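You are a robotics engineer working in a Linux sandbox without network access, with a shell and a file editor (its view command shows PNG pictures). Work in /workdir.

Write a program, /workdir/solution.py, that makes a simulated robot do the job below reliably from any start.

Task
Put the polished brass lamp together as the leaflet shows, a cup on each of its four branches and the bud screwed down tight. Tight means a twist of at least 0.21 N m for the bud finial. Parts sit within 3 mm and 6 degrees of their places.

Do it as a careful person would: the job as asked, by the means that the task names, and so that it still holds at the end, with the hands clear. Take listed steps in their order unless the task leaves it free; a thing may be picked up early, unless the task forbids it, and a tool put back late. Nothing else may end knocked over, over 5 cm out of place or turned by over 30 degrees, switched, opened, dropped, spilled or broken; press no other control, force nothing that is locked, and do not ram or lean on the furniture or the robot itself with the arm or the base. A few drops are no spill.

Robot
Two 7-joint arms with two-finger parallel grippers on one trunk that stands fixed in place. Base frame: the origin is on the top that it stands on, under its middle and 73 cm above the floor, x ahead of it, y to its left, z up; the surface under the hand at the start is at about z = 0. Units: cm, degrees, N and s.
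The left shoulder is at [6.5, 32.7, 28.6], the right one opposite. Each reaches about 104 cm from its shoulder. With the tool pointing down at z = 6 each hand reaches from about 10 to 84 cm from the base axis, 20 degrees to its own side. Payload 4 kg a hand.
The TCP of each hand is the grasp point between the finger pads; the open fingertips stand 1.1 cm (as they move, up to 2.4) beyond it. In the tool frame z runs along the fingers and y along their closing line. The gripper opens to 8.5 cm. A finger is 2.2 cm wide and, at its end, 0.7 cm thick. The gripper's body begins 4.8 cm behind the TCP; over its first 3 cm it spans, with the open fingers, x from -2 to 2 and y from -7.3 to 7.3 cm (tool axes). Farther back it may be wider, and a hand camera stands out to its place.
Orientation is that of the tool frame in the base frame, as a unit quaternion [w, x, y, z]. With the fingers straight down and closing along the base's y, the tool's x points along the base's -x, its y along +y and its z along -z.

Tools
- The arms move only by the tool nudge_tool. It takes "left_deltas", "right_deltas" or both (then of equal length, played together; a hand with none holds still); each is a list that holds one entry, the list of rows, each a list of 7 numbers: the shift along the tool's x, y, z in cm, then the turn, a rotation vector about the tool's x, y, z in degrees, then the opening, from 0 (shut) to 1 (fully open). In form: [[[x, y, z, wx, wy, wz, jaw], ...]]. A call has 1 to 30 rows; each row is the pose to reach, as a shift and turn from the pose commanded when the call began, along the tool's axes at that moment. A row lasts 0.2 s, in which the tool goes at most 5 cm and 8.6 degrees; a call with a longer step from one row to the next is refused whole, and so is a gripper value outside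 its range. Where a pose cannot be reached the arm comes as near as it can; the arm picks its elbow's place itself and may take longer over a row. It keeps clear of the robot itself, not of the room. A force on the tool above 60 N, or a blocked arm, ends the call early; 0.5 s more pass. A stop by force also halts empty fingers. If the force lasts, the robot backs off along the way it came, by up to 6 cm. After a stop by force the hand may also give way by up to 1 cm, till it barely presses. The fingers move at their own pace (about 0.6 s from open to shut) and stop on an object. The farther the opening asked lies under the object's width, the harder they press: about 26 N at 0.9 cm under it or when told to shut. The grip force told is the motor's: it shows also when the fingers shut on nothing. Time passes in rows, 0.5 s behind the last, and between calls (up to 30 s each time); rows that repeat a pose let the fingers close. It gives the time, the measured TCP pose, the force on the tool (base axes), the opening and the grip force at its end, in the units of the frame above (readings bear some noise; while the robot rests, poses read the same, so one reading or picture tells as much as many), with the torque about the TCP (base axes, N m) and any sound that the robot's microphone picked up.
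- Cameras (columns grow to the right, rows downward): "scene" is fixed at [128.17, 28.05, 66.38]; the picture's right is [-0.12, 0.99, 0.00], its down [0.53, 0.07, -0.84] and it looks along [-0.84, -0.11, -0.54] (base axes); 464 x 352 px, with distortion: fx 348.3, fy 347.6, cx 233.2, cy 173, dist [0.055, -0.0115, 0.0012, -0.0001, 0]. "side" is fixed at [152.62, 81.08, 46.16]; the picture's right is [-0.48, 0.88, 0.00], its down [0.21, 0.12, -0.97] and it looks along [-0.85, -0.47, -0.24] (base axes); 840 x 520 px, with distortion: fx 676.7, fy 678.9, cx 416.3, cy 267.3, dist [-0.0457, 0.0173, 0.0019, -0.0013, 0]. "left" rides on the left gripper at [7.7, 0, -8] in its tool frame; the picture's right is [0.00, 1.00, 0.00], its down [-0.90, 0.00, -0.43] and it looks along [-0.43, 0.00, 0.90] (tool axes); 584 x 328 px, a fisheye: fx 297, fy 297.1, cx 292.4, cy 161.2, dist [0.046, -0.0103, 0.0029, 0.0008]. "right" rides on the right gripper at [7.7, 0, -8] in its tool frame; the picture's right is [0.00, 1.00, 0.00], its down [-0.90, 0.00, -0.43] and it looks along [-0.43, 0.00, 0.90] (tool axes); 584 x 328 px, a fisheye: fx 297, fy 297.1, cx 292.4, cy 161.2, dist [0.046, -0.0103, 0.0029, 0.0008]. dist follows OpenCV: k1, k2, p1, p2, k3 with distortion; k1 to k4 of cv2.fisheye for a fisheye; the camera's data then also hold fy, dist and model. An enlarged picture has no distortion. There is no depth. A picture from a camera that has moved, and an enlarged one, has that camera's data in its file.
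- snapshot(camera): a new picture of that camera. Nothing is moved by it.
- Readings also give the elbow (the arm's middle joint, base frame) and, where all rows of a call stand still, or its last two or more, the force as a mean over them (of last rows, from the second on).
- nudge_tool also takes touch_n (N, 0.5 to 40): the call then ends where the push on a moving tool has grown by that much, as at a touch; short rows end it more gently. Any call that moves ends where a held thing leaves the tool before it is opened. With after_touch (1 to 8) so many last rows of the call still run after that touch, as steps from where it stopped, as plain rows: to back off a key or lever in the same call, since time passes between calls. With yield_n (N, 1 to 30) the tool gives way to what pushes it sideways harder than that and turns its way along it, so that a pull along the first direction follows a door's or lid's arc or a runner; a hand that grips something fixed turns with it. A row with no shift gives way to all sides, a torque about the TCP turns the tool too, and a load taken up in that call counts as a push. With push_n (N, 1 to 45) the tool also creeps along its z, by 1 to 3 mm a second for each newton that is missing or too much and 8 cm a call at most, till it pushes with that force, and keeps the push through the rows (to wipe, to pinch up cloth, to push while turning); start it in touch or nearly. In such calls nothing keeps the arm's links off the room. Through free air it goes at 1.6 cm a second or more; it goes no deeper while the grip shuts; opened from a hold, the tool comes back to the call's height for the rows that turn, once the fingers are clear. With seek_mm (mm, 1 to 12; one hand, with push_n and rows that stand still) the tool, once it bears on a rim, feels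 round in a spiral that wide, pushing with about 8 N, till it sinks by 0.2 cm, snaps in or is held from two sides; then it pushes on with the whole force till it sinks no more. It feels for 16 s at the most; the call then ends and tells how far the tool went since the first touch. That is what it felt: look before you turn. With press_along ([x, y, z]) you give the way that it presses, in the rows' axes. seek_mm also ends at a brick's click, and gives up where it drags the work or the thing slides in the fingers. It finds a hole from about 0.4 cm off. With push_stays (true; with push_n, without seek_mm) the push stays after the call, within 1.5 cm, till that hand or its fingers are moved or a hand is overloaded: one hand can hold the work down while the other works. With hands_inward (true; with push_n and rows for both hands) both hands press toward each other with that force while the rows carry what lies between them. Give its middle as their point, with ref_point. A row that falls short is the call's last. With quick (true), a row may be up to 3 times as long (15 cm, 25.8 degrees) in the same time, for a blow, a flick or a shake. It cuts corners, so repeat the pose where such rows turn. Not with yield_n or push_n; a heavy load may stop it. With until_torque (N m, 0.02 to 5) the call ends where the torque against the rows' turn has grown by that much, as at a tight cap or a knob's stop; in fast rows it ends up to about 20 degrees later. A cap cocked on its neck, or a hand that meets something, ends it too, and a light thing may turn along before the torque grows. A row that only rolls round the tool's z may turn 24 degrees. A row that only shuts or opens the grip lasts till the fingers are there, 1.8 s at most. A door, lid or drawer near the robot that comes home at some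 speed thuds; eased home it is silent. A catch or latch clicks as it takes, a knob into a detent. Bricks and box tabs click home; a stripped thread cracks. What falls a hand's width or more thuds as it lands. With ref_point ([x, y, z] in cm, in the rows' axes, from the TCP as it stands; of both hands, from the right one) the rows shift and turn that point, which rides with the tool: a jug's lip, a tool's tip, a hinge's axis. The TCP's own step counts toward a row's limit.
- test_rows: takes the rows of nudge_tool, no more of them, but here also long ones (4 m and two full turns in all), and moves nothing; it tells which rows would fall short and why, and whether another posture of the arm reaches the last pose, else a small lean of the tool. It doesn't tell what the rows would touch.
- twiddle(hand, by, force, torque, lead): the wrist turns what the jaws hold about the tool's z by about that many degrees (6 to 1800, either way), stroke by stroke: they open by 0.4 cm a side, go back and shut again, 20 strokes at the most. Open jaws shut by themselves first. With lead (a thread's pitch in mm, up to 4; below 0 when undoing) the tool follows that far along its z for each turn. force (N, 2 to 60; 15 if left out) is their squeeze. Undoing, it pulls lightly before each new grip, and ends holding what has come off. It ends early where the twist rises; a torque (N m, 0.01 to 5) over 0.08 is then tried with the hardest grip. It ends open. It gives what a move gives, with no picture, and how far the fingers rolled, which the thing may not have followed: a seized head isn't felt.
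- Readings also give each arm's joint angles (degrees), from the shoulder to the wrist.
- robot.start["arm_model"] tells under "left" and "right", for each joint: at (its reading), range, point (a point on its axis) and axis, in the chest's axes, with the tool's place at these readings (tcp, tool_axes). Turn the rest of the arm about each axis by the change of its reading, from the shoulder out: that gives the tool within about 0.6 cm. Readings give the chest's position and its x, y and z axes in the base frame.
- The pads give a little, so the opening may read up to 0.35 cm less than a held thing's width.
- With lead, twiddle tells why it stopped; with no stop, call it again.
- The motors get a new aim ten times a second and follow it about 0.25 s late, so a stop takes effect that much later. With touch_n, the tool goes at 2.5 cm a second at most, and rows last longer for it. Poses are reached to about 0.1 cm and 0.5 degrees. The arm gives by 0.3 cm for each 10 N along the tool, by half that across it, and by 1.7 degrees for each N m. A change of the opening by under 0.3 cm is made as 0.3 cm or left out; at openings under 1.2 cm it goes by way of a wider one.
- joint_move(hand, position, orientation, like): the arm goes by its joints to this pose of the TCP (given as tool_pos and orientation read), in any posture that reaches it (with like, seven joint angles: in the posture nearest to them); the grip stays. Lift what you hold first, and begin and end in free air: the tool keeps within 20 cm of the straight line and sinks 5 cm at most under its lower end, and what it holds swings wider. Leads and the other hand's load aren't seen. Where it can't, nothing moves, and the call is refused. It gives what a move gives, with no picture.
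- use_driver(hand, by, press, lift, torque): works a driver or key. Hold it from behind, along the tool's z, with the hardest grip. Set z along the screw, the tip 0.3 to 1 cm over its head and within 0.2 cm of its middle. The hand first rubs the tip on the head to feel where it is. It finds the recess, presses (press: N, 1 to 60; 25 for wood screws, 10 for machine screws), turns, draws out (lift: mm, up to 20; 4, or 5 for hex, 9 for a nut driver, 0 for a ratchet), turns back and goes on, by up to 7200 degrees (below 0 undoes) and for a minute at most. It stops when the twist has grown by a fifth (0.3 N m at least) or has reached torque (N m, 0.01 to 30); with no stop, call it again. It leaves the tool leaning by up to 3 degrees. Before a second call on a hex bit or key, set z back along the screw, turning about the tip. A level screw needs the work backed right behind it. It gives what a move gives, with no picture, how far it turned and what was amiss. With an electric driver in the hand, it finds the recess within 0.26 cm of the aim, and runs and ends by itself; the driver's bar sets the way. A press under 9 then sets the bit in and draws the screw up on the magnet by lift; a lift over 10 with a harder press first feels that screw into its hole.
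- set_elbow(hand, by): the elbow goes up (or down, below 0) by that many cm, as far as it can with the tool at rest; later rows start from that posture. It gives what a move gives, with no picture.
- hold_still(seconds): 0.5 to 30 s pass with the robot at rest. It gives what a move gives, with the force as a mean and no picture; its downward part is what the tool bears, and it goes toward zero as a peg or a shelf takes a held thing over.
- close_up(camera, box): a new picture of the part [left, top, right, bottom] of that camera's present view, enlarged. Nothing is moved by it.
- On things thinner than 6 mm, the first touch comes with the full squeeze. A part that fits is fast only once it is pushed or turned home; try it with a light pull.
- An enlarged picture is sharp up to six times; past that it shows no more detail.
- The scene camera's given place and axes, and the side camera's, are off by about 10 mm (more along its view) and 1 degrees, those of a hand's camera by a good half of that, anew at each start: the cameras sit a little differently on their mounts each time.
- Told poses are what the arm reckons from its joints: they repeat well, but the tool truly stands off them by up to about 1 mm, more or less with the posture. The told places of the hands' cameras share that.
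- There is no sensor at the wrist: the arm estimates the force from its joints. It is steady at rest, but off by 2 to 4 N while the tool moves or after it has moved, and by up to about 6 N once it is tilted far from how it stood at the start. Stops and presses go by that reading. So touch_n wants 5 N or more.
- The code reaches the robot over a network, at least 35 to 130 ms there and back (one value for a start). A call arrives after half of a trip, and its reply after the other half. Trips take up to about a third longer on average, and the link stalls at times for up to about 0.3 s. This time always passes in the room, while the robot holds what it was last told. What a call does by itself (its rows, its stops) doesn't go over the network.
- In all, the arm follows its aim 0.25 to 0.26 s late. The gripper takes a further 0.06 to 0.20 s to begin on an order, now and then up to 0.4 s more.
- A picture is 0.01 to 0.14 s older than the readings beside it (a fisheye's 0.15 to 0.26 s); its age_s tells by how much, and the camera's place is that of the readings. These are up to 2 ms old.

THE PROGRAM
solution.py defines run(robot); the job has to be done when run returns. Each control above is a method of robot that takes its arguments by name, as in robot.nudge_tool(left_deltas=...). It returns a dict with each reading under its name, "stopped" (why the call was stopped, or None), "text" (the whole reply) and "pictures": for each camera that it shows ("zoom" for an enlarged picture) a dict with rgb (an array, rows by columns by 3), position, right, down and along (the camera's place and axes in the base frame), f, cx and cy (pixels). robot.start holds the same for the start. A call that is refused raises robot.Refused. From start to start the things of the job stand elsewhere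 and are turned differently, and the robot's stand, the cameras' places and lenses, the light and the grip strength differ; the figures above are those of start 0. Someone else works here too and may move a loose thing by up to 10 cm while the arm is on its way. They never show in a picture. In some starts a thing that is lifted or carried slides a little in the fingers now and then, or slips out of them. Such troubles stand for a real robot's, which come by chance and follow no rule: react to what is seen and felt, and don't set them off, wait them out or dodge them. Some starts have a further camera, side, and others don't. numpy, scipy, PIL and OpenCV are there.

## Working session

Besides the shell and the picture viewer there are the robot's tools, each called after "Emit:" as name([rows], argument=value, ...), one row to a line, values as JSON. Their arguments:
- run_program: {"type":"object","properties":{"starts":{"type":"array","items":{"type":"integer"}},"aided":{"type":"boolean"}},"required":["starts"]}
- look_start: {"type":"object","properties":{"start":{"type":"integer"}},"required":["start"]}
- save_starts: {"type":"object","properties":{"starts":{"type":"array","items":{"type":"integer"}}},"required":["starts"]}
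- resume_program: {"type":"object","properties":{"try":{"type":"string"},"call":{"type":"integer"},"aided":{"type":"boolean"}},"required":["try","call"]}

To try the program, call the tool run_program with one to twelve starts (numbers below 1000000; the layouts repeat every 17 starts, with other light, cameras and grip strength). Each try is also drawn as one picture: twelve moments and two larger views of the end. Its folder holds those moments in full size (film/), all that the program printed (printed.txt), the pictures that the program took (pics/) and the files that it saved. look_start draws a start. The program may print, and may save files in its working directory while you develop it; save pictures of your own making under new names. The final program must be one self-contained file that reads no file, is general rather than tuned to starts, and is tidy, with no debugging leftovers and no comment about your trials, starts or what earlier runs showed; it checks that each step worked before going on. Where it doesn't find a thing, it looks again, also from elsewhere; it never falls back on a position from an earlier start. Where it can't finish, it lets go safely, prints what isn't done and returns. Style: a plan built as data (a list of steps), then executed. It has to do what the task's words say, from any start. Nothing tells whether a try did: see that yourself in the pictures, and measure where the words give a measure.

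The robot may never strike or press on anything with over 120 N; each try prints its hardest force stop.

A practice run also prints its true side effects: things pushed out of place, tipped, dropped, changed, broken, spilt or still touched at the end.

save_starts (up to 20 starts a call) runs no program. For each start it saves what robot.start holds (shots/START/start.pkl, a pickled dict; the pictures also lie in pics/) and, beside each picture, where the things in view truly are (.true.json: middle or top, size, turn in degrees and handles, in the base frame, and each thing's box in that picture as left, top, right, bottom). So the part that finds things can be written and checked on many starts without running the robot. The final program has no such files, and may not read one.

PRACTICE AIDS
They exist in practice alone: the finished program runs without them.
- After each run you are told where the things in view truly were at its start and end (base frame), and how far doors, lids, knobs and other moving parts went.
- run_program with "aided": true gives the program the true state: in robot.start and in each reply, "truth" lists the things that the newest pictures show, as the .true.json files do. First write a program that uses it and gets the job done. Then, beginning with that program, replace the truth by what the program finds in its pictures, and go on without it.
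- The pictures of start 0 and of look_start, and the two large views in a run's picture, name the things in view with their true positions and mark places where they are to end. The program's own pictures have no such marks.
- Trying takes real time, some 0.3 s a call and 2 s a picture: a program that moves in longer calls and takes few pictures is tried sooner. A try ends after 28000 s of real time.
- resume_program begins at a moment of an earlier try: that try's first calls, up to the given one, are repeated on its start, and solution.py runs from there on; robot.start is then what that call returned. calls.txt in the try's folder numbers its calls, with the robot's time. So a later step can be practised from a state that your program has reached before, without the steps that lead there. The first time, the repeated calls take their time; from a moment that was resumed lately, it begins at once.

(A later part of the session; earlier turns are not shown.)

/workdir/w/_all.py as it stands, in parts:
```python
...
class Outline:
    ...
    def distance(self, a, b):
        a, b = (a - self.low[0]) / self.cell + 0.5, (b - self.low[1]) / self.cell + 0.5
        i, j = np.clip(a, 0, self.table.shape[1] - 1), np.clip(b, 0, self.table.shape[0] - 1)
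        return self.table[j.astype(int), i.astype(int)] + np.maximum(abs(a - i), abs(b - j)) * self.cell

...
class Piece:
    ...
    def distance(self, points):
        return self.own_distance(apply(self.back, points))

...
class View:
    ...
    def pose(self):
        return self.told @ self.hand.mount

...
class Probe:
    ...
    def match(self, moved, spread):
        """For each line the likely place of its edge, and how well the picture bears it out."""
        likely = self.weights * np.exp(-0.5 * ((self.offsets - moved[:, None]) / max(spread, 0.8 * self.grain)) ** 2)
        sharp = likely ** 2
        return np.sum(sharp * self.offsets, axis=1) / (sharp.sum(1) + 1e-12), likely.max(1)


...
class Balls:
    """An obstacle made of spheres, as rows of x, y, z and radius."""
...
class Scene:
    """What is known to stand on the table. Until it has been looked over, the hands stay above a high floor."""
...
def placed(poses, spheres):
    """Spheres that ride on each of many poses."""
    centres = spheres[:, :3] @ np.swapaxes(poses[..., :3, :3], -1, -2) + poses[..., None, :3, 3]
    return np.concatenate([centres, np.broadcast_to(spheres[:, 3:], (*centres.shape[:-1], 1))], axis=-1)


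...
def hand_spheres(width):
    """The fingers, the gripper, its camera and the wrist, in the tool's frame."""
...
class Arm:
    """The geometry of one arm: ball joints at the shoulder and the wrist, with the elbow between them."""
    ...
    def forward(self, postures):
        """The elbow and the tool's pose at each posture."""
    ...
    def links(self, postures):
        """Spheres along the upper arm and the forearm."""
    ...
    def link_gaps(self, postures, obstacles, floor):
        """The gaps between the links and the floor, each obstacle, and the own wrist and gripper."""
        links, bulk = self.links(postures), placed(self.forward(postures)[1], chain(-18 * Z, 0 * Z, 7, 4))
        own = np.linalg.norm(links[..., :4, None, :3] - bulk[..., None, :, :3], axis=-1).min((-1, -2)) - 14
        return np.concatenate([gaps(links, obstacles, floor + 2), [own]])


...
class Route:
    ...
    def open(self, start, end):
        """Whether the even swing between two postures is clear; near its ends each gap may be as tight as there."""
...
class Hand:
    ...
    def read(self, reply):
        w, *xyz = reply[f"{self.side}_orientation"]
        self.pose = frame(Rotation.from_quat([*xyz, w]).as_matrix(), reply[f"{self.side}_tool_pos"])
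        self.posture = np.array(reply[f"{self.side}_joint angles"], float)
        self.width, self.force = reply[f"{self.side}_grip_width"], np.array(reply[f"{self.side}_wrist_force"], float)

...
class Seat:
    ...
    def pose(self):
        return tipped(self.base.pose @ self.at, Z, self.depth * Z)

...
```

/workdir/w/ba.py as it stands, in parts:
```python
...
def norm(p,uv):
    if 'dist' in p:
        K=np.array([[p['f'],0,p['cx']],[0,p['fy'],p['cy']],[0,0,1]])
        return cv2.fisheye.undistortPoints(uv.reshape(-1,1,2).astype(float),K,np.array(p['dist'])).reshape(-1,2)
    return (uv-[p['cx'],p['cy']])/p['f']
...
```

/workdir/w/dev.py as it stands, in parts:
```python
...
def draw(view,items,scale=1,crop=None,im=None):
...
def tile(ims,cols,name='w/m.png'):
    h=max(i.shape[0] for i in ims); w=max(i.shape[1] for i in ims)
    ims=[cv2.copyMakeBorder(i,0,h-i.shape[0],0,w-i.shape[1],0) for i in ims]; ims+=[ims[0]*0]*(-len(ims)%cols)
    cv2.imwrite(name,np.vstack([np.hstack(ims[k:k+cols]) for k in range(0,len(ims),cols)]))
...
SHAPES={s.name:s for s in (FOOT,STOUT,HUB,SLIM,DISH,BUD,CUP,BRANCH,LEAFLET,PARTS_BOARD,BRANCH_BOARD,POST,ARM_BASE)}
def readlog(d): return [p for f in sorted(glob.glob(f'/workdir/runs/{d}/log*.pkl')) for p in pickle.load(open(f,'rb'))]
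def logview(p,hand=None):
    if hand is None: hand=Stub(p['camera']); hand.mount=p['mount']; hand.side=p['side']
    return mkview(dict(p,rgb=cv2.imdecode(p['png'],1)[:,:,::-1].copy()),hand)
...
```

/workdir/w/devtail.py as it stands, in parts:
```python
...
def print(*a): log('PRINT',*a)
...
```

```bash
cd /workdir; echo 10 stout; awk '/^STEP stout/{f=1} /^STEP hub/{f=0} f' runs/024_start10/trace.txt | grep -v REFUSED| cut -c1-200 | sed -n '12,70p'; for s in 12 15 5 1 10 9 16 8; do echo -n "$s: "; awk '/^STEP/{printf " %s:", substr($2,1,2)} /short/{printf " %s", $2} /pushed/{printf " p%s", $2}' runs/024_start$s/trace.txt; echo; done
```

```text
10 stout
   #90 200s/362 joint r q [5, 30, 0, 70, -29, 93, 87] dq 0  -> [50.27, -14.11, 33.0] F [-0.3, -1.0, 0.5] w 8.52 
   #91 203s/365 joint r q [-39, 43, 0, 68, -18, 96, 109] dq 0  -> [46.41, -53.49, 21.57] F [-0.1, -1.2, 0.7] w 8.52 
   #94 208s/370 joint r q [18, 38, -1, 92, 28, 86, 155] dq 1  -> [43.02, -35.49, 19.11] F [-2.0, -1.1, 1.4] w 8.52 
   take left (40.02 -35.94 0.80) z[-0.00 -0.00 1.00] x[1.00 0.00 0.00] lean 60 w 4.25 cost 2.1 tool [-0.43 -0.75 -0.5 ]
   #97 219s/387 joint r q [-47, -5, 2, 83, 0, 102, 49] dq 3  -> [23.95, -53.95, 46.04] F [-1.6, 0.3, 1.5] w 8.52 
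   #98 221s/388 nudge l [0.0, 0.0, 0.0, 0.0, 0.0, 0.0, 0.68]  -> [24.01, 54.0, 45.97] F [2.2, 0.7, -0.8] w 5.84 
   #99 224s/392 joint l q [-9, 28, -1, 71, -31, 88, 82] dq 2  -> [55.79, 24.16, 34.39] F [-0.1, -0.6, -0.1] w 5.84 
   #100 227s/394 joint l q [32, 61, 2, 59, -66, 75, 117] dq 2  -> [47.12, -23.52, 17.62] F [1.9, -1.0, 0.2] w 5.84 
   #101 228s/396 joint l q [37, 71, -2, 58, -68, 66, 122] dq 1  -> [43.67, -29.54, 7.64] F [1.2, 0.2, 0.1] w 5.84 
      locate stout stem [ 0.03 -0.03 -0.08  0.03 -0.12  0.  ] support 0.57 brass 0.94 [ 40.05 -35.97   0.72] v 22
   #104 232s/400 nudge l [0.01, -0.04, 4.51, 0.0, 0.0, -0.0, 0.68]  -> [41.81, -32.98, 5.4] F [1.5, 1.5, -1.2] w 5.84 
      locate stout stem [ 0.02  0.05 -0.02 -0.15 -0.04  0.01] support 0.53 brass 0.93 [ 40.07 -35.92   0.78] v 23
   #107 234s/403 nudge l [-0.03, 0.01, 0.95, 0.01, 0.0, -0.0, 0.68]  -> [41.43, -33.68, 4.93] F [-1.1, 1.8, -0.3] w 5.84 
   #108 236s/405 nudge l [0.0, 0.0, 2.5, 0.0, 0.0, 0.0, 0.68] {'touch_n': 8} -> [40.3, -35.53, 3.66] F [1.7, 0.2, 1.5] w 5.84 
   #109 238s/408 nudge l [0.0, 0.0, 0.0, 0.0, 0.0, 0.0, 0.0]  -> [40.3, -35.53, 3.69] F [1.7, 0.1, 1.5] w 4.16 
   #110 240s/412 nudge l [6.06, -0.0, -3.5, 0.0, 0.0, 0.0, 0.0]  -> [40.38, -35.51, 10.69] F [1.3, -1.4, -3.4] w 4.16 
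      measure stout stem [-0.06  0.01  0.12  0.01  0.49  0.01] support 0.55 [ 40.11 -35.95   7.74] v 24
CHECKPOINT 112
   #113 244s/418 joint l q [36, 60, -3, 57, -63, 70, 109] dq 3  -> [43.71, -29.57, 20.59] F [-0.7, -1.1, -4.6] w 4.16 
   #114 246s/420 joint l q [33, 43, -3, 80, -57, 80, 122] dq 3  -> [32.4, -17.25, 26.66] F [0.5, -0.3, -2.8] w 4.16 
      measure stout stem [-0.01 -0.05 -0.   -0.22  0.04 -0.38] support 0.46 [ 32.05 -17.56  23.67] v 25
   #117 250s/427 joint r q [-42, 28, -1, 116, -42, 77, 89] dq 1  -> [37.66, -33.62, 21.45] F [-0.6, -2.3, -0.3] w 8.52 
      locate foot [-0.    0.02  0.    0.01 -0.03  0.  ] support 0.59 brass 0.74 [ 32.1  -17.51   0.  ] v 26
      locate foot [ 0.01  0.    0.    0.02 -0.04 -0.  ] support 0.59 brass 0.74 [ 32.11 -17.51   0.  ] v 26
   #120 252s/432 nudge l [-1.45, 0.08, 0.87, 0.14, -0.04, 0.42, 0.0]  -> [32.31, -17.19, 24.92] F [-0.6, -0.8, -2.4] w 4.16 
      measure stout stem [0.02 0.04 0.   0.23 0.06 0.39] support 0.41 [ 31.98 -17.57  22.02] v 27
   #124 258s/441 joint r q [32, -16, 60, 129, -16, 78, 163] dq 1  -> [21.73, -30.54, 28.04] F [-0.6, -0.4, -0.8] w 8.52 
      locate foot [ 0.01 -0.03  0.03  0.09  0.03  0.  ] support 0.57 brass 0.00 [ 32.12 -17.54   0.03] v 30
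      locate foot [-0.01  0.02 -0.01 -0.05 -0.05  0.  ] support 0.58 brass 0.00 [ 32.11 -17.52   0.02] v 28
      locate foot [-0.   -0.02  0.02  0.02 -0.05  0.  ] support 0.57 brass 0.00 [ 32.12 -17.56   0.05] v 30
      locate stout stem [-0.02 -0.01  0.04  0.62 -0.4   0.  ] support 0.42 brass 0.84 [ 31.97 -17.58  22.06] v 30
   #128 261s/446 nudge l [-0.99, -0.11, 0.54, -0.28, 0.68, -0.4, 0.0]  -> [32.5, -17.23, 23.84] F [0.1, -1.1, -3.8] w 4.16 
   #129 265s/452 nudge l [-8.07, -0.01, 4.63, 0.0, 0.0, -0.0, 0.0] {'touch_n': 6} -> [32.43, -17.31, 21.81] F [-0.2, 0.5, -4.1] w 4.16 stopped in row 16 (left hand): TOUCH; 
      short 13.50
   #130 269s/458 nudge l [-8.68, -0.01, 4.96, 0.0, -0.0, -0.0, 0.0] {'touch_n': 12} -> [32.44, -17.28, 18.84] F [2.6, -0.2, -2.3] w 4.16 stopped in row 17 (left hand): TOUCH; 
      pushed 10.53
   #131 276s/468 nudge l [-8.67, 0.05, 4.97, 0.25, -0.87, 0.43, 0.0] {'touch_n': 12} -> [32.43, -17.21, 8.86] F [0.4, -0.8, -3.6] w 4.08 
   #132 279s/474 nudge l [-1.24, -0.06, 0.68, -0.75, 0.87, -1.3, 0.0] {'touch_n': 12} -> [32.36, -17.26, 8.27] F [2.1, 1.3, -0.9] w 4.0 stopped in row 14 (left hand): TOUCH; 
      pushed -0.05
      locate foot [-0.01 -0.01  0.01 -0.05 -0.02  0.  ] support 0.53 brass 0.73 [ 32.11 -17.55   0.04] v 31
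      locate stout stem [0.02 0.01 0.27 0.02 0.18 0.  ] support 0.35 brass 0.77 [ 32.   -17.61   5.65] v 31
      home? [0.11 0.22]
   #134 282s/480 nudge l [-0.69, -0.08, 0.4, -0.75, 0.0, -1.3, 0.0] {'touch_n': 16} -> [32.36, -17.29, 8.23] F [0.4, -0.5, -1.2] w 4.0 stopped in row 8 (left hand): TOUCH; 
      pushed -0.09
      locate foot [-0.02 -0.02  0.01 -0.06 -0.02  0.  ] support 0.55 brass 0.74 [ 32.1  -17.56   0.04] v 32
      locate stout stem [ 0.    0.02  0.35 -0.17 -0.    0.01] support 0.35 brass 0.77 [ 31.96 -17.57   5.69] v 32
      home? [0.15 0.26]
   #136 289s/493 nudge l [12.82, 0.33, -7.57, 0.0, 0.0, 0.0, 0.0]  -> [32.36, -17.31, 23.12] F [0.4, 0.8, -4.3] w 4.0 
   #137 291s/496 nudge l [2.99, 0.08, -1.77, 0.0, 0.0, 0.0, 0.0]  -> [32.28, -17.36, 26.58] F [-0.2, -0.3, -4.5] w 4.0 
PRINT stout stem: the stout stem did not go home
TROUBLE the stout stem did not go home
CHECKPOINT 137
   #138 298s/506 joint r q [-47, -4, 3, 82, 0, 102, 49] dq 3  -> [24.01, -54.01, 46.0] F [-1.7, 0.5, 1.7] w 8.52 
   #139 299s/507 joint l q [33, 44, -3, 79, -58, 81, 123] dq 3  -> [32.42, -17.3, 26.6] F [-0.4, 0.5, -3.9] w 4.0 
      measure stout stem [-0.06  0.   -0.2   0.08  1.1   0.13] support 0.49 [ 32.17 -17.51  23.72] v 33
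   #142 303s/515 joint r q [-42, 28, -1, 116, -42, 77, 89] dq 1  -> [37.63, -33.56, 21.52] F [-1.1, -0.7, 1.2] w 8.52 
      locate foot [-0.04  0.06  0.   -0.01  0.01  0.03] support 0.59 brass 0.75 [ 32.08 -17.48   0.03] v 34
      locate foot [-0.   -0.    0.   -0.03 -0.   -0.  ] support 0.59 brass 0.75 [ 32.08 -17.48   0.03] v 34
   #145 306s/520 nudge l [-1.4, 0.08, 1.01, 0.1, -1.1, -0.24, 0.0]  -> [32.25, -17.3, 24.89] F [1.0, 0.0, -3.3] w 4.0 
12:  fo: st: 0.06 hu: 0.03 br: -0.15 br: -0.00 br: -0.03 br: -0.00 sl: -0.02 di: 0.13 bu: 0.05 ti: cu: -0.07 cu: -0.05 cu: -0.10 cu: -0.06 la:
15:  fo: st: -0.02 hu: -0.09 br: 1.25 p-0.65 -0.05 br: -0.15 br: 0.01 br: -0.04 sl: -0.03 di: 0.14 bu: 0.01 ti: cu: -0.09 cu: -0.06 cu: -0.12 cu: -0.12 la:
5:  fo: st: 9.11 p-0.03 hu: 7.32 p-0.00 br: -0.01 br: -0.06 br: -0.06 br: 0.01 sl: 0.00 di: 0.14 bu: 0.04 ti: cu: -0.07 cu: -0.08 cu: -0.05 cu: -0.07 la:
1:  fo: st: 13.52 p-0.01 hu: -0.01 br: -0.07 br: -0.01 br: -0.02 br: 0.18 p0.08 sl: 0.01 di: 0.13 bu: 0.01 ti: cu: -0.08 cu: -0.06 cu: -0.06 cu: -0.12 la:
10:  fo: st: 13.50 p10.53 p-0.05 p-0.09 -0.01 hu: -0.05 br: 0.01 br: 0.00 br: -0.06 br: 0.12 sl: -0.00 di: 0.10 bu: -0.11 ti: cu: -0.09 cu: -0.09 cu: -0.10 cu: -0.09 la:
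9:  fo: st: 0.02 hu: -0.07 br: 0.01 br: -0.01 br:
16:  fo: st: 12.37 p10.58 p-0.02 hu: 10.62 10.28 p9.48 p-0.13 br: 0.01 br: -0.08 br: -0.01 br: -0.07 sl:
8:  fo: st: -0.00 hu: -0.01 br: 0.01 br: -0.06 br:
```

```bash
cd /workdir; for s in 12 10 15; do echo == $s; grep -a -B3 'PRINT.*is not where it was' runs/024_start$s/trace.txt | grep -a locate | cut -c1-150 | head -8; done
cat > w/t50.py <<'E'
exec(open('/workdir/w/dev.py').read())
import re
ims=[]
for s in (12,10,15):
    L=readlog(f'024_start{s}'); T=open(f'runs/024_start{s}/trace.txt').read().split('\n')
    vs=[(T[k-1].split()[1],int(T[k-1].split()[-1])) for k,l in enumerate(T) if l.startswith('PRINT') and 'not where it was' in l]
    for name,n in ([vs[0],vs[-1]] if len(vs)>1 else vs):
        p=L[n]; v=logview(p); items=[(SHAPES[a],b) for a,b in p['things'] if a in('hub','branch') and b[2,3]>9]
        ims.append(draw(v,items,420)); print(s,name,n)
L=readlog('024_start15'); p=L[56]; ims.append(draw(logview(p),[(SHAPES[a],b) for a,b in p['things'] if a in('hub','branch') and b[2,3]>9],420))
tile(ims,3)
E
OMP_NUM_THREADS=1 python w/t50.py
```

```text
== 12
      locate foot [ 0.01  0.03 -0.   -0.01  0.01 -0.15] support 0.51 brass 0.87 [34.4   9.83 -0.03] v 235
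      locate branch [ 0.34 -0.07 -0.04  0.15  0.73 -0.53] support 0.18 brass 0.95 [36.2   8.57 11.63] v 235
      locate foot [ 0.15  0.11 -0.   -0.01  0.    0.05] support 0.50 brass 0.86 [34.44  9.79  0.02] v 242
      locate branch [ 0.26 -0.15 -0.03  0.07  0.45 -0.31] support 0.17 brass 0.94 [36.14  8.64 11.62] v 242
      locate foot [ 0.13  0.11 -0.   -0.01  0.01  0.12] support 0.50 brass 0.86 [34.41  9.8   0.03] v 249
      locate branch [ 0.15 -0.16 -0.02  0.16  0.2  -0.29] support 0.19 brass 0.94 [36.03  8.68 11.61] v 249
      locate foot [ 0.15  0.11 -0.   -0.02  0.01  0.12] support 0.48 brass 0.83 [34.43  9.79  0.05] v 256
      locate branch [ 0.08 -0.19 -0.    0.15  0.15 -0.21] support 0.18 brass 0.95 [35.99  8.7  11.62] v 256
== 10
      locate hub [ 0.   -0.03 -0.    0.02 -0.    0.18] support 0.21 brass 0.00 [ 32.19 -17.59   9.39] v 99
      locate hub [ 0.01 -0.   -0.    0.01  0.01  0.99] support 0.22 brass 0.00 [ 32.17 -17.52   9.28] v 108
      locate hub [ 0.02  0.01 -0.   -0.02  0.02 -3.22] support 0.23 brass 0.00 [ 32.15 -17.48   9.29] v 117
      locate hub [-0.   -0.02 -0.    0.01  0.01 -2.23] support 0.21 brass 0.00 [ 32.16 -17.52   9.27] v 126
      locate hub [ 0.01  0.01 -0.    0.    0.01  0.76] support 0.23 brass 0.00 [ 32.16 -17.49   9.28] v 135
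      locate hub [ 0.02  0.01 -0.   -0.    0.03  0.35] support 0.23 brass 0.00 [ 32.18 -17.47   9.27] v 144
      locate foot [ 0.04 -0.04  0.    0.01 -0.    0.01] support 0.55 brass 0.91 [ 32.22 -17.6   -0.03] v 213
      locate branch [ 0.07 -0.09  0.01  0.08  0.19 -0.12] support 0.21 brass 0.99 [ 31.79 -15.67  11.45] v 213
== 15
      locate foot [ 0.11 -0.22 -0.   -0.   -0.    0.  ] support 0.51 brass 0.75 [19.67  3.6   0.03] v 189
      locate branch [ 0.  0.  0.  0. -0. -0.] support 0.00 brass 0.00 [18.01  4.64 11.6 ] v 189Traceback (most recent call last):
  File "/workdir/w/t50.py", line 6, in <module>
    vs=[(T[k-1].split()[1],int(T[k-1].split()[-1])) for k,l in enumerate(T) if l.startswith('PRINT') and 'not where it was' in l]
                           ~~~^^^^^^^^^^^^^^^^^^^^
ValueError: invalid literal for int() with base 10: '4.37'
```

View /workdir/w/m.png

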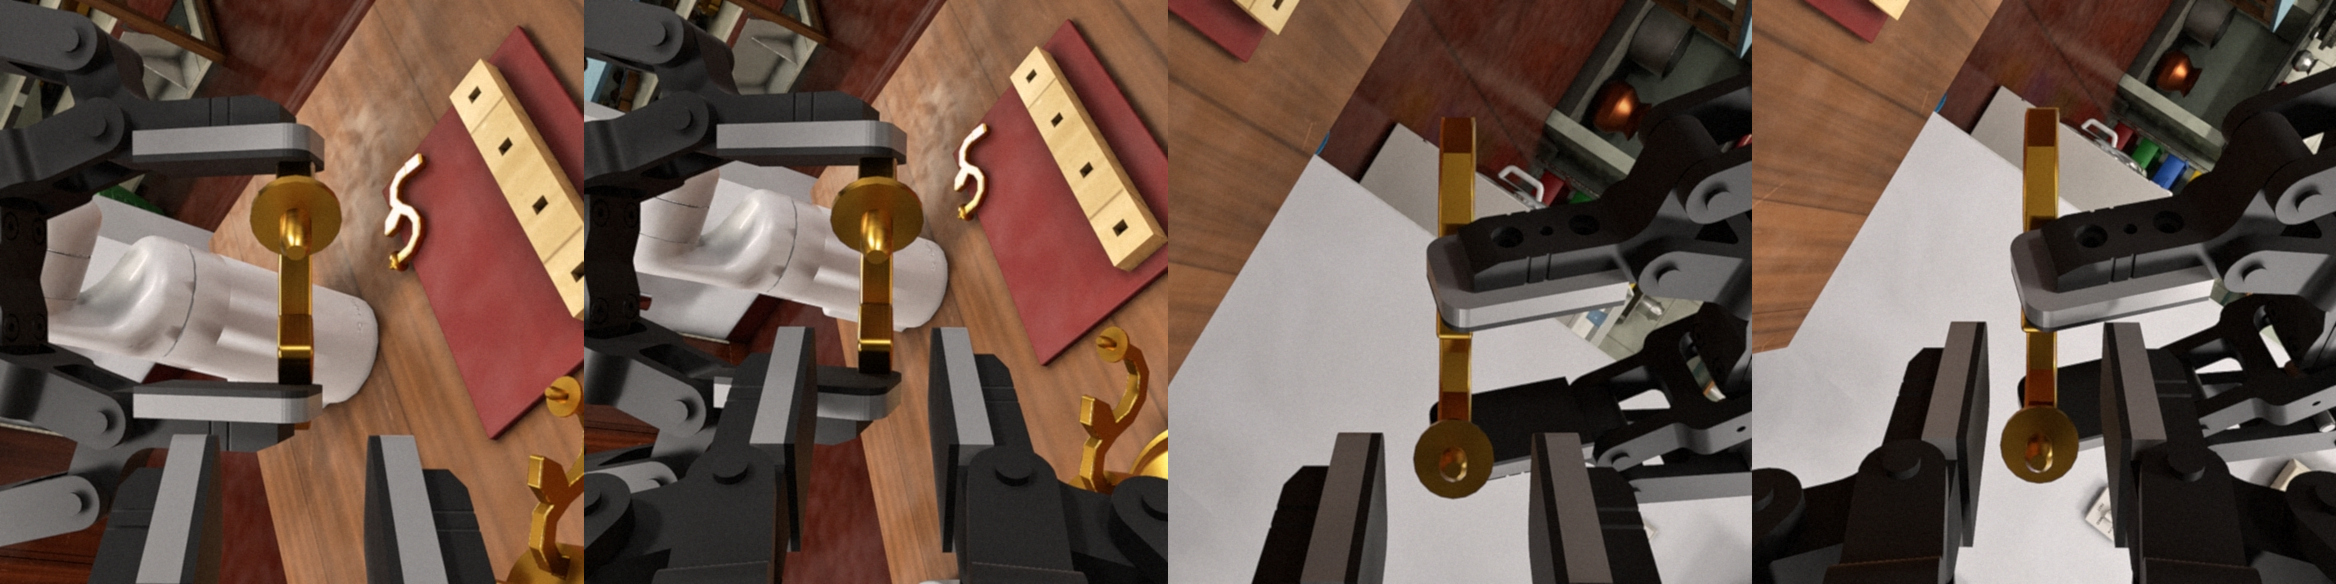

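```bash
cd /workdir; cat > w/t50.py <<'E'
exec(open('/workdir/w/dev.py').read())
ims=[]
for s,ns in ((12,(235,303)),(10,(99,213)),(15,(189,56))):
    L=readlog(f'024_start{s}')
    for n in ns:
        if n>=len(L): continue
        p=L[n]; v=logview(p); items=[(SHAPES[a],b) for a,b in p['things'] if a in('hub','branch') and b[2,3]>9]
        ims.append(draw(v,items,520)[:520]); print(s,n,v.size,p['side'],v.pose[:3,3])
tile(ims,3)
E
OMP_NUM_THREADS=1 python w/t50.py
```

```text
12 235 [584 584] right [ 60.511 -10.254  23.757]
12 303 [584 584] right [27.558 -7.257 32.697]
10 99 [584 584] left [ 35.613 -30.548  25.779]
10 213 [584 584] left [26.531 10.125 32.672]
15 189 [584 584] left [ 9.299  8.68  37.886]
15 56 [584 584] left [32.858 -3.94  22.628]
```

View /workdir/w/m.png

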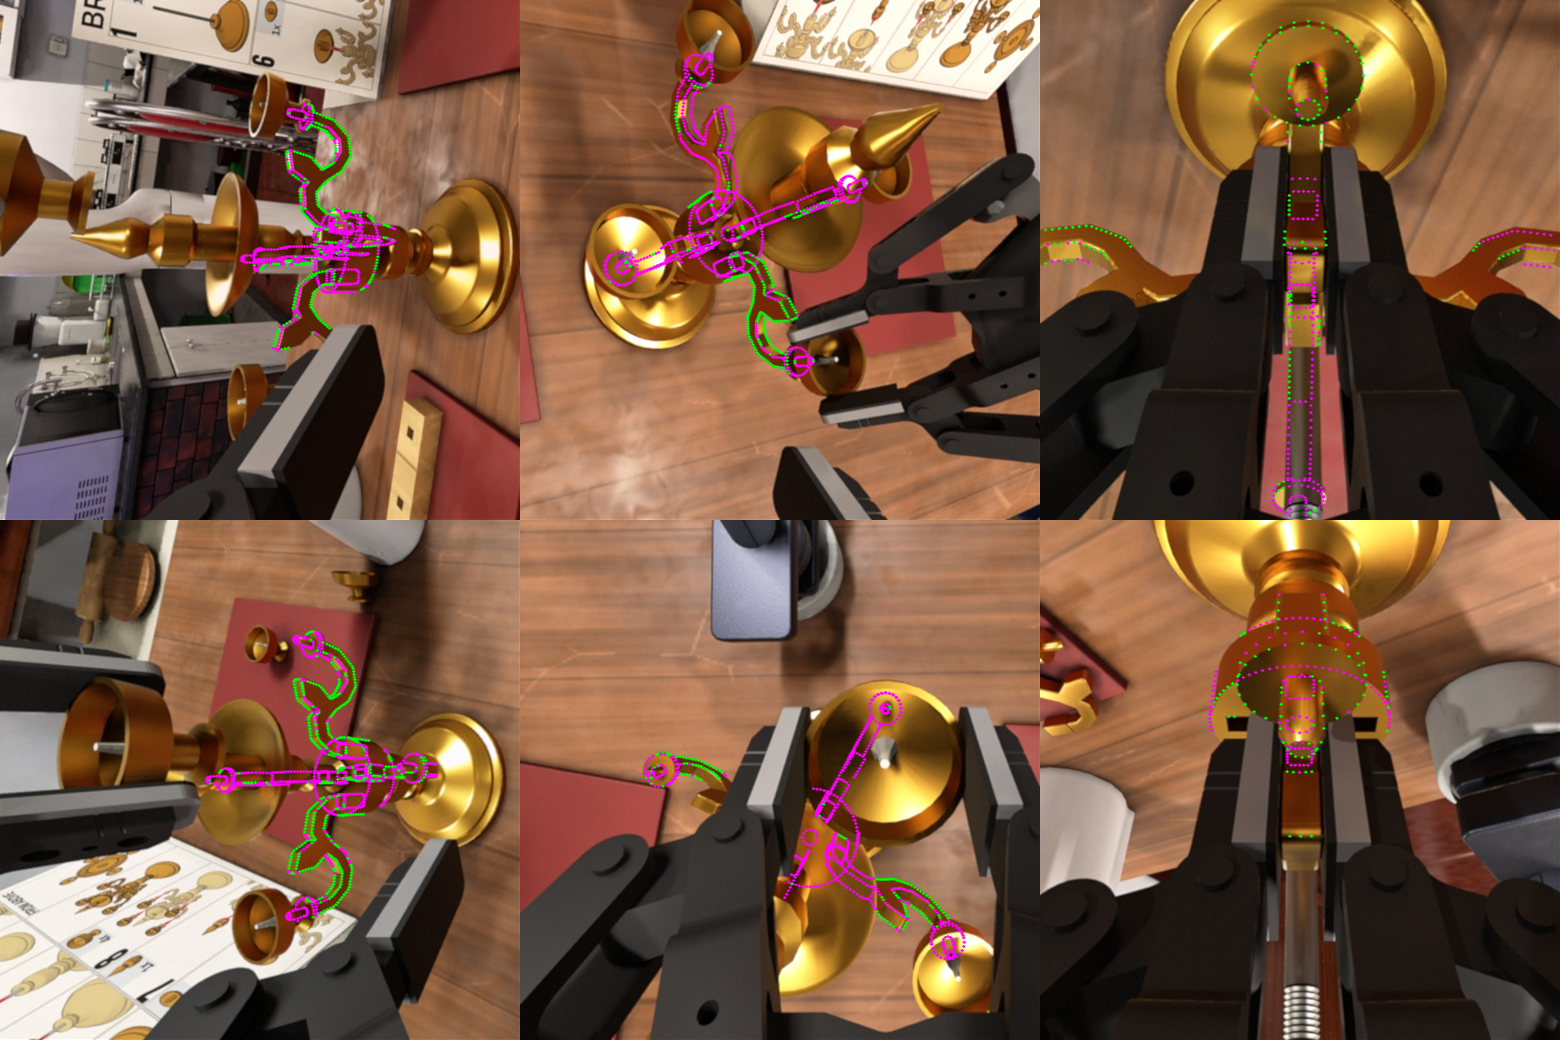

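```bash
cd /workdir; cat runs/024_start*/trace.txt | grep -a REFUSED | sed -E 's/ +#[0-9]+ //; s/\{.*//; s/[0-9.]+/N/g' | sort | uniq -c; grep -a REFUSED runs/024_start5/trace.txt | sed -E "s/joint_move REFUSED//; s/'hand': '', //" | cut -c1-330 | sed -n '1,2p;6,7p;11,12p;16,17p;21p;26p'; awk '/^STEP bud/{f=1} f' runs/024_start5/trace.txt | grep -a -E 'joint |REFUSED' | cut -c1-100 | sed -E 's/joint_move REFUSED.*/R/' | head -40 | tr '\n' '|' | sed -E 's/ +#[0-9]+ R/R/g'
```

```text
    103 joint_move REFUSED it found no way there; nothing moved 
   #119  it found no way there; nothing moved {'position': [22.5, -19.8, 31.7], 'orientation': [-0.1, -0.1, 0.6, 0.8], 'like': [-34.1, 51.1, 0.0, 136.8, -41.1, 98.8, -84.1]}
   #121  it found no way there; nothing moved {'position': [22.5, -19.8, 31.7], 'orientation': [-0.1, -0.1, 0.6, 0.8], 'like': [-34.1, 51.1, 0.0, 136.8, -41.1, 98.8, -84.1]}
   #128  it found no way there; nothing moved {'position': [22.5, -19.8, 31.7], 'orientation': [-0.1, -0.1, 0.6, 0.8], 'like': [-34.1, 51.1, 0.0, 136.8, -41.1, 98.8, -84.1]}
   #130  it found no way there; nothing moved {'position': [22.5, -19.8, 31.7], 'orientation': [-0.1, -0.1, 0.6, 0.8], 'like': [-34.1, 51.1, 0.0, 136.8, -41.1, 98.8, -84.1]}
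   #502  it found no way there; nothing moved {'position': [62.2, -39.9, 79.4], 'orientation': [0.0, 0.7, 0.1, 0.7], 'like': [-20.8, -5.0, 0.0, 85.0, -83.7, 25.7, 88.9]}
   #504  it found no way there; nothing moved {'position': [22.6, -7.0, 40.6], 'orientation': [0.7, -0.2, -0.6, -0.3], 'like': [-27.0, 53.4, -53.0, 117.5, -51.4, 86.5, 138.0]}
   #510  it found no way there; nothing moved {'position': [18.7, -6.1, 50.6], 'orientation': [-0.1, 0.6, 0.1, 0.8], 'like': [7.0, -48.7, -82.9, 136.4, 76.7, 55.7, -135.6]}
   #512  it found no way there; nothing moved {'position': [18.7, -6.1, 50.6], 'orientation': [-0.1, 0.6, 0.1, 0.8], 'like': [7.0, -48.7, -82.9, 136.4, 76.7, 55.7, -135.6]}
   #520  it found no way there; nothing moved {'position': [21.6, -7.7, 26.6], 'orientation': [0.6, -0.4, -0.5, -0.5], 'like': [-8.3, 64.9, -0.0, 141.8, -61.7, 93.5, -156.2]}
   #530  it found no way there; nothing moved {'position': [18.7, -6.1, 50.6], 'orientation': [-0.1, 0.6, 0.1, 0.8], 'like': [7.0, -48.7, -82.9, 136.4, -103.3, -55.7, 44.4]}
   #486 1043s/3061 joint r q [36, 6, -7, 108, -63, 20, 27] dq 2  -> [41.51, 13.57, 42.14] F [-0.7, 2|   #487 1048s/3066 joint r q [11, 9, -14, 106, -127, -28, 26] dq 1  -> [61.47, -19.54, 37.61] F [0.0|   #488 1050s/3069 joint r q [-36, 29, -42, 125, -128, -28, 26] dq 0  -> [46.05, -37.3, 10.86] F [0.|   #500 1066s/3089 joint r q [-48, 22, -55, 119, -145, -38, 43] dq 1  -> [45.87, -37.5, 17.89] F [-0|   #501 1070s/3093 joint r q [-36, 9, -30, 102, -115, -7, 67] dq 3  -> [68.11, -45.36, 48.1] F [1.6,|R|   #503 1074s/3098 joint r q [-31, 30, -40, 110, -83, 40, 102] dq 1  -> [58.75, -8.69, 34.13] F [-1.|R|R|R|   #507 1077s/3103 joint r q [-21, 44, -26, 105, -62, 60, 127] dq 0  -> [49.58, -6.77, 22.78] F [-1.|R|   #509 1086s/3115 joint r q [-8, -2, -56,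 121, 7, 58, -5] dq 1  -> [26.23, -14.79, 24.5] F [-0.6, 1|R|   #511 1088s/3118 joint r q [-8, -3, -36, 108, 7, 58, -4] dq 0  -> [39.58, -18.17, 32.76] F [1.0, 0|R|   #513 1090s/3121 joint r q [-13, -4, -28, 100, 6, 57, -4] dq 6  -> [46.88, -24.44, 39.38] F [0.4, |R|   #515 1093s/3124 joint r q [-18, -4, -22, 95, 6, 57, -3] dq 4  -> [50.46, -31.48, 44.11] F [0.6, 2|R|   #517 1095s/3127 joint r q [-21, -4, -17, 91, 5, 57, -2] dq 3  -> [51.79, -37.77, 47.28] F [0.5, 0|R|   #519 1100s/3132 joint r q [-24, -5, -14, 89, -29, 76, -79] dq 3  -> [45.99, -25.08, 47.91] F [-0.|R|   #521 1104s/3136 joint r q [-17, 18, -5, 105, -45, 84, -117] dq 1  -> [39.96, -17.76, 32.4] F [-3.|R|   #523 1105s/3138 joint r q [-12, 25, -1, 110, -45, 85, -117] dq 1  -> [36.42, -16.52, 27.26] F [-2|R|   #525 1107s/3141 joint r q [-10, 28, 0, 112, -54, 89, -136] dq 1  -> [36.26, -12.86, 29.79] F [-1.|R|   #527 1109s/3144 joint r q [-9, 28, 0, 112, -54, 89, -136] dq 0  -> [35.73, -12.36, 29.4] F [-1.5,|R|   #529 1118s/3157 joint r q [1, -10, -40, 124, -79, 16, -46] dq 2  -> [35.52, 5.55, 40.05] F [-0.2,|R|   #531 1121s/3162 joint r q [1, -8, -25, 110, -78, 16, -46] dq 1  -> [49.0, 0.04, 53.96] F [-0.6, 2|R|   #533 1124s/3166 joint r q [-2, -7, -20, 101, -77, 17, -47] dq 4  -> [55.91, -6.71, 63.0] F [0.4, |R|   #535 1126s/3170 joint r q [-5, -6, -15, 95, -78, 18, -46] dq 3  -> [59.63, -13.19, 68.78] F [0.1,|R|
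```

```bash
cd /workdir; cat > w/t51.py <<'E'
exec(open('/workdir/w/dev.py').read())
import re
A={'l':Arm('left'),'r':Arm('right')}; sc=Scene(); acc=[];ref={}
for f in sorted(glob.glob('runs/02[24]_start*/trace.txt')+glob.glob('runs/018_start*/trace.txt')):
    last={}
    for l in open(f,errors='ignore'):
        m=re.match(r'   #\d+ \S+ joint (.) q (\[.*?\]) dq (\d+)',l)
        if m: q=np.array(eval(m[2]),float); acc.append((m[1],q,int(m[3]))); last[m[1]]=q
        m=re.search(r"REFUSED.*'position': (\[.*?\]).*'like': (\[.*?\])",l)
        if m:
            q=np.array(eval(m[2])); p=eval(m[1]); s=min('lr',key=lambda s:np.linalg.norm(A[s].forward(q)[1][:3,3]-p))
            ref.setdefault((s,tuple(q.round())),(s,q,last.get(s),last.get('lr'[s=='l']),f[5:16]))
def feat(s,q):
    a=A[s]; T=a.forward(q)[1]; hs=placed(T,hand_spheres(4.0)); li=a.links(q)
    own=a.link_gaps(q[None],[],0)[-1,0]
    g=lambda sp,t: (t.distance(sp[:,:3])-sp[:,3]).min()
    up=np.c_[np.linspace(a.shoulder,a.forward(q)[0],8),np.full(8,5)]
    return [q[3],own,g(hs,sc.stand[0]),g(li,sc.stand[0]),min(g(hs,t) for t in sc.stand[1:]),g(hs,Balls(up,0))]
F=np.array([feat(s,q) for s,q,d in acc]); print(len(F),'J4 own hand-post link-post hand-base hand-upper'); print(np.percentile(F,[0,.2,1,5,95,99,99.8,100],axis=0).round(1))
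print('dq>10',np.array([[d]+feat(s,q) for s,q,d in acc if d>12]).round(0).astype(int)[:25].tolist())
for s,q,prev,oth,f in ref.values(): print(f,s,q.round().astype(int),np.round(feat(s,q),1))
E
OMP_NUM_THREADS=1 python w/t51.py
```

```text
3036 J4 own hand-post link-post hand-base hand-upper
[[  9.    2.4   2.9   2.3   0.6   2.1]
 [ 23.1   6.    4.9   5.5   2.5   5.1]
 [ 40.    7.7   8.2  13.1   4.1   7.2]
 [ 52.   11.9  13.6  19.9   8.8  12.4]
 [123.   26.8  46.3  31.5  40.3  20.6]
 [134.   29.7  52.5  34.5  48.5  20.6]
 [140.9  30.6  56.2  37.2  55.4  20.6]
 [142.   30.7  62.2  38.5  56.1  20.6]]
dq>10 [[28, 83, 21, 30, 30, 26, 21], [24, 118, 20, 24, 29, 17, 17], [23, 123, 10, 10, 31, 10, 11], [23, 99, 17, 28, 29, 22, 20], [20, 105, 19, 28, 29, 22, 20], [18, 86, 20, 17, 19, 24, 21], [23, 102, 18, 29, 29, 23, 20], [21, 100, 21, 32, 29, 24, 20], [33, 84, 20, 21, 22, 25, 21], [24, 126, 9, 11, 31, 9, 9], [23, 122, 10, 10, 31, 10, 11], [19, 110, 28, 31, 29, 29, 19], [22, 102, 18, 28, 29, 22, 20], [22, 92, 13, 27, 29, 17, 16], [22, 98, 15, 24, 29, 17, 17], [14, 105, 29, 20, 24, 15, 20], [24, 101, 18, 28, 29, 23, 20], [13, 81, 20, 28, 29, 25, 21], [14, 122, 14, 17, 29, 17, 16], [13, 82, 20, 36, 30, 26, 21], [14, 120, 21, 16, 24, 18, 16], [16, 72, 25, 14, 19, 4, 21], [20, 92, 19, 31, 29, 24, 21], [22, 99, 21, 33, 29, 24, 20]]
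018_start11 l [-42  61   0 118 -62  99 -73] [117.5  12.   29.2  35.7  18.2  14.6]
018_start11 l [  1  32   0 109 -43  79  87] [108.8  16.5  24.7  29.4  24.2  19. ]
018_start3/ r [ -8  64 -22 108 -55  91 153] [108.2  15.2  19.9  26.6  22.2  17.3]
018_start5/ r [-34  51   0 137 -41  99 -84] [136.9   2.8  16.1  32.7   2.8   2. ]
018_start6/ r [88 22  0 87 16 80 57] [87.2 20.3 12.5 13.3 11.8 20.6]
018_start6/ l [  -6   28    0  118  -29   81 -140] [117.5  11.5  17.2  29.3  10.4   9.9]
024_start1/ r [-29  72 -19 121 -52  88 103] [120.7  11.3  21.1  33.4  17.6  15.6]
024_start10 l [ -1  76 -19  99 -58  90 158] [98.7 17.9 21.3 24.2 23.8 20.1]
024_start10 l [ -2  68 -21 103 -60  91 154] [102.9  17.1  21.4  24.5  24.3  19.4]
024_start10 l [ -3  58 -24 106 -63  93 147] [106.   16.2  21.4  25.   24.3  18.9]
024_start10 r [-64  75 -19 110 -16  93 156] [109.6   9.7  26.9  41.4   7.3  10.7]
024_start10 l [  -4   77    0  134  -66   90 -158] [134.3   8.6  11.2  25.5  13.   10.9]
024_start10 l [ -5  72   0 124 106 -96  16] [123.8  12.2  21.   25.5  20.3  14.6]
024_start12 r [-15  58 -24 101 -52 100 141] [100.9  14.9  24.7  28.3  24.6  16.8]
024_start12 r [-12  76 -19  94 -46  96 151] [94.  16.8 24.7 28.1 26.  18.3]
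024_start12 r [-13  68 -21  98 -49  97 147] [98.  15.9 24.7 28.2 24.8 17.5]
024_start15 r [-38  83 -34 121 -24  68 150] [121.   12.4  10.3  34.3  10.2  12.9]
024_start15 l [-50  -4   0  82   0 102  50] [82.5 15.3 44.1 27.6 18.3 19. ]
024_start15 r [-50  -4   0  82   0 102  50] [82.5 15.3 44.1 27.6 18.3 19. ]
024_start16 r [ -39   61  -22  125  -42   95 -117] [124.8   7.3  17.3  35.1   7.9   6.2]
024_start5/ r [-21  -5   0  85 -84  26  89] [85.  30.2 56.  27.8 37.  20.6]
024_start5/ r [-27  53 -53 118 -51  86 138] [117.5  12.5  21.5  29.8  19.4  16.5]
024_start5/ r [-21  71 -41 116 -41  80 151] [115.6  13.3  14.3  30.8  16.5  15.4]
024_start5/ r [-23  63 -46 118 -45  82 146] [117.6  12.5  18.2  31.1  17.   15.3]
024_start5/ r [   7  -49  -83  136   77   56 -136] [136.4  13.4   7.1  13.2  13.7  10.3]
024_start5/ r [  -8   65    0  142  -62   94 -156] [141.8   5.1  12.2  26.6  10.6   7. ]
024_start5/ r [   7  -49  -83  136 -103  -56   44] [136.4  13.4   7.1  13.2  13.7  10.3]
024_start8/ l [  2  68 -21  90 -68  90 151] [90.  19.7 30.1 23.3 31.4 20.6]
024_start8/ l [ -2  62 -22 116 -84  92  98] [116.3  16.   25.9  24.5  26.6  17.3]
024_start8/ l [  15   63    0  109   76 -100   -1] [108.6  17.3  32.8  21.5  31.1  19.1]
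024_start8/ l [ -5  87 -58  69 -26  94 110] [69.4 19.4 26.5 26.1 28.2 20.6]
024_start8/ l [  3  78 -19  82 -66  91 152] [81.8 20.1 31.9 23.1 32.6 20.6]
024_start8/ l [ -3  95 -56  60 -22  99 112] [59.8 19.1 28.4 25.3 29.6 20.6]
```

```bash
cd /workdir; grep -a -B12 -m1 'PRINT.*hub is not where' runs/024_start10/trace.txt | cut -c1-150; echo; grep -a -B10 -m1 'PRINT.*is not where' runs/024_start15/trace.txt | cut -c1-150; cat w/t25.py; for s in 12 15 5 1 10 9 16 8; do echo -n "$s: "; grep -ac 'locate foot.*brass 0.00' runs/024_start$s/trace.txt; done
```

```text
   #384 840s/2606 joint r q [-48, -4, 2, 82, 0, 102, 49] dq 2  -> [24.01, -54.0, 46.07] F [-1.6, -0.5, 1.4] w 2.56 
      measure branch [-0.02  0.03  0.03  0.17  0.5   0.46] support 0.48 [34.46  1.86 36.36] v 95
CHECKPOINT 386
   #387 846s/2619 joint l q [63, 47, -1, 40, 0, 93, 11] dq 1  -> [33.39, -22.68, 27.67] F [1.1, -0.3, -0.1] w 0.81 
      measure branch [ 0.04 -0.05 -0.06 -0.79  0.47 -0.36] support 0.35 [ 32.53 -19.36  25.37] v 96
   #390 850s/2625 nudge r [0.0, 0.0, 0.0, 0.0, 0.0, 0.0, 1.0]  -> [24.0, -54.01, 46.02] F [-1.9, -0.4, 1.7] w 8.52 
      locate foot [ 0.06 -0.05 -0.   -0.    0.   -0.02] support 0.53 brass 0.96 [ 32.12 -17.54   0.04] v 97
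      locate hub [-0.01 -0.05 -0.    0.    0.    0.  ] support 0.43 brass 0.97 [ 32.18 -17.56   9.39] v 97
   #392 852s/2631 nudge l [0.12, -0.04, 10.36, 0.79, -0.47, 0.38, 0.0]  -> [33.51, -22.71, 17.3] F [0.9, -0.1, -0.5] w 0.81 
      measure branch [ 0.01  0.04  0.01  1.01 -0.19  0.19] support 0.41 [ 32.66 -19.38  15.02] v 98
      locate hub [ 0.   -0.03 -0.    0.02 -0.    0.18] support 0.21 brass 0.00 [ 32.19 -17.59   9.39] v 99
   #396 860s/2645 nudge l [-0.13, -0.09, -10.38, 0.0, 0.0, 0.0, 0.0]  -> [33.48, -22.71, 27.71] F [-0.6, 0.2, -1.2] w 0.81 
PRINT branch 4: the hub is not where it was

   #688 1647s/4130 nudge l [0.0, 0.0, 0.0, 0.0, 0.0, 0.0, 0.0]  -> [13.35, -18.26, 3.32] F [-0.1, -1.8, 0.9] w 4.39 
   #689 1649s/4134 nudge l [-3.81, 0.0, -5.88, 0.0, 0.0, 0.0, 0.0]  -> [13.39, -18.3, 10.26] F [-1.4, -0.3, -0.7] w 4.39 
      measure cup [-0.07 -0.03  0.04 -0.17  0.36 -0.1 ] support 0.60 [ 16.25 -19.09   7.99] v 187
CHECKPOINT 691
   #692 1654s/4143 joint l q [45, 3, -4, 103, 21, 71, 94] dq 4  -> [36.74, 14.12, 32.74] F [-2.1, -0.2, -0.2] w 4.39 
   #693 1657s/4149 joint l q [47, 8, -2, 113, -22, 81, 140] dq 2  -> [12.22, 8.61, 27.37] F [1.4, 0.7, -2.1] w 4.32 
      measure cup [-0.2   0.02 -0.24  0.14  6.1   0.07] support 0.58 [11.55  8.61 23.91] v 188
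      locate foot [ 0.11 -0.22 -0.   -0.   -0.    0.  ] support 0.51 brass 0.75 [19.67  3.6   0.03] v 189
      locate branch [ 0.  0.  0.  0. -0. -0.] support 0.00 brass 0.00 [18.01  4.64 11.6 ] v 189
   #697 1661s/4158 nudge l [-0.1, 0.0, 0.18, 0.0, 0.0, 0.0, 0.0]  -> [12.22, 8.63, 27.13] F [1.4, 0.5, -1.1] w 4.32 
PRINT cup 3: the branch is not where it was
exec(open('/workdir/w/dev.py').read())
# dry run of the whole plan with ideal motion
class Sim:
    Refused=KeyError
def simtravel(self,posture):
    stops=Route(self.arm,self.spheres(),self.obstacles(),self.scene.floor).find(self.posture,posture,[])
    for s in stops:
        T[0]+=abs(s-self.posture).max()/21+1.2; teleport(self,s)
        if self.held: self.held.pose=self.pose@self.hold
    if not stops: OUT.append('NOWAY')
    return bool(stops)
def simglide(self,poses,**o):
    if o.get('touch_n')==6: poses=[shift(.85*Z)@poses[-1]]
    for p in poses:
        q,st=self.arm.solve(p[None]); d=abs(q[0]-self.posture).sum(1)+np.where(np.isfinite(st[0]),0,30); self.posture=q[0][d.argmin()]
    self.aim=self.pose=poses[-1]; T[0]+=.2*len(poses)+.5
    if self.held: self.held.pose=self.pose@self.hold
    return True
def simfingers(self,o): self.opening=o; self.width=o or LASTW[0]
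Hand.travel=simtravel; Hand.glide=simglide; Hand.set_fingers=simfingers; Hand.look=lambda *a: None
follow=lambda *a: True; _checkpoint=hook=hook2=lambda *a: None; inspect=lambda *a: []; follow_crown=lambda *a: True; measure=lambda h: None; LASTW=[0]; T=[0]; OUT=[]; log=lambda *a: None
locate=lambda t,*a: t.pose; register=lambda v,b: v; _on=onlookers
def onlookers(stance,seat):
    eyes=[]; t=apply(seat.pose,(seat.depth+HOVER)*Z)
    for e in _on(stance,seat):
        if e is stance.hand: OUT.append('SELF%d'%len(eyes))
        eyes.append(e.eye-t)
        if len(eyes)==2: OUT.append('v%.0f'%angle(*eyes))
        yield e
_g=grasp
def grasp(stance,part,l):
    LASTW[0]=stance.grip.width; OUT.append('%s%.0f/%.1f(%.0f)'%(stance.hand.side[0],angle(stance.grip.tool[:3,2],-Z),stance.grip.width,stance.cost)); _g(stance,part,l)
def twiddle(**k): return {}
Hand.read0=Hand.read
def simread(self,r):
    if r: self.read0(r)
Hand.read=simread
def dry(n,sc,L,R):
    L.robot.twiddle=twiddle; L.robot.Refused=KeyError; L.robot.n=0
    job=Job.__new__(Job); job.scene=sc; job.hands=(L,R); job.built={'foot':sc.lamp[0]}; job.failed=[]; T[0]=0; OUT.clear(); t=time.time()
    for step in PLAN:
        OUT.append('| '+step.name[:3])
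        for k in range(7):
            try:
                if step.advance(job): break
            except Trouble as e: OUT.append('TROUBLE %s'%e)
        else: OUT.append('FAILED'); break
    print(n,'cpu %.0f robot %.0f'%(time.time()-t,T[0]),' '.join(OUT),flush=True); return job
for n in map(int,sys.argv[1:]):
    sc,L,R=world(n); V,_,F=calibrated(n); sc.table=scene_of(V,F).table; del V
    dry(n,sc,L,R)
12: 5
15: 3
5: 1
1: 2
10: 8
9: 0
16: 1
8: 0
```

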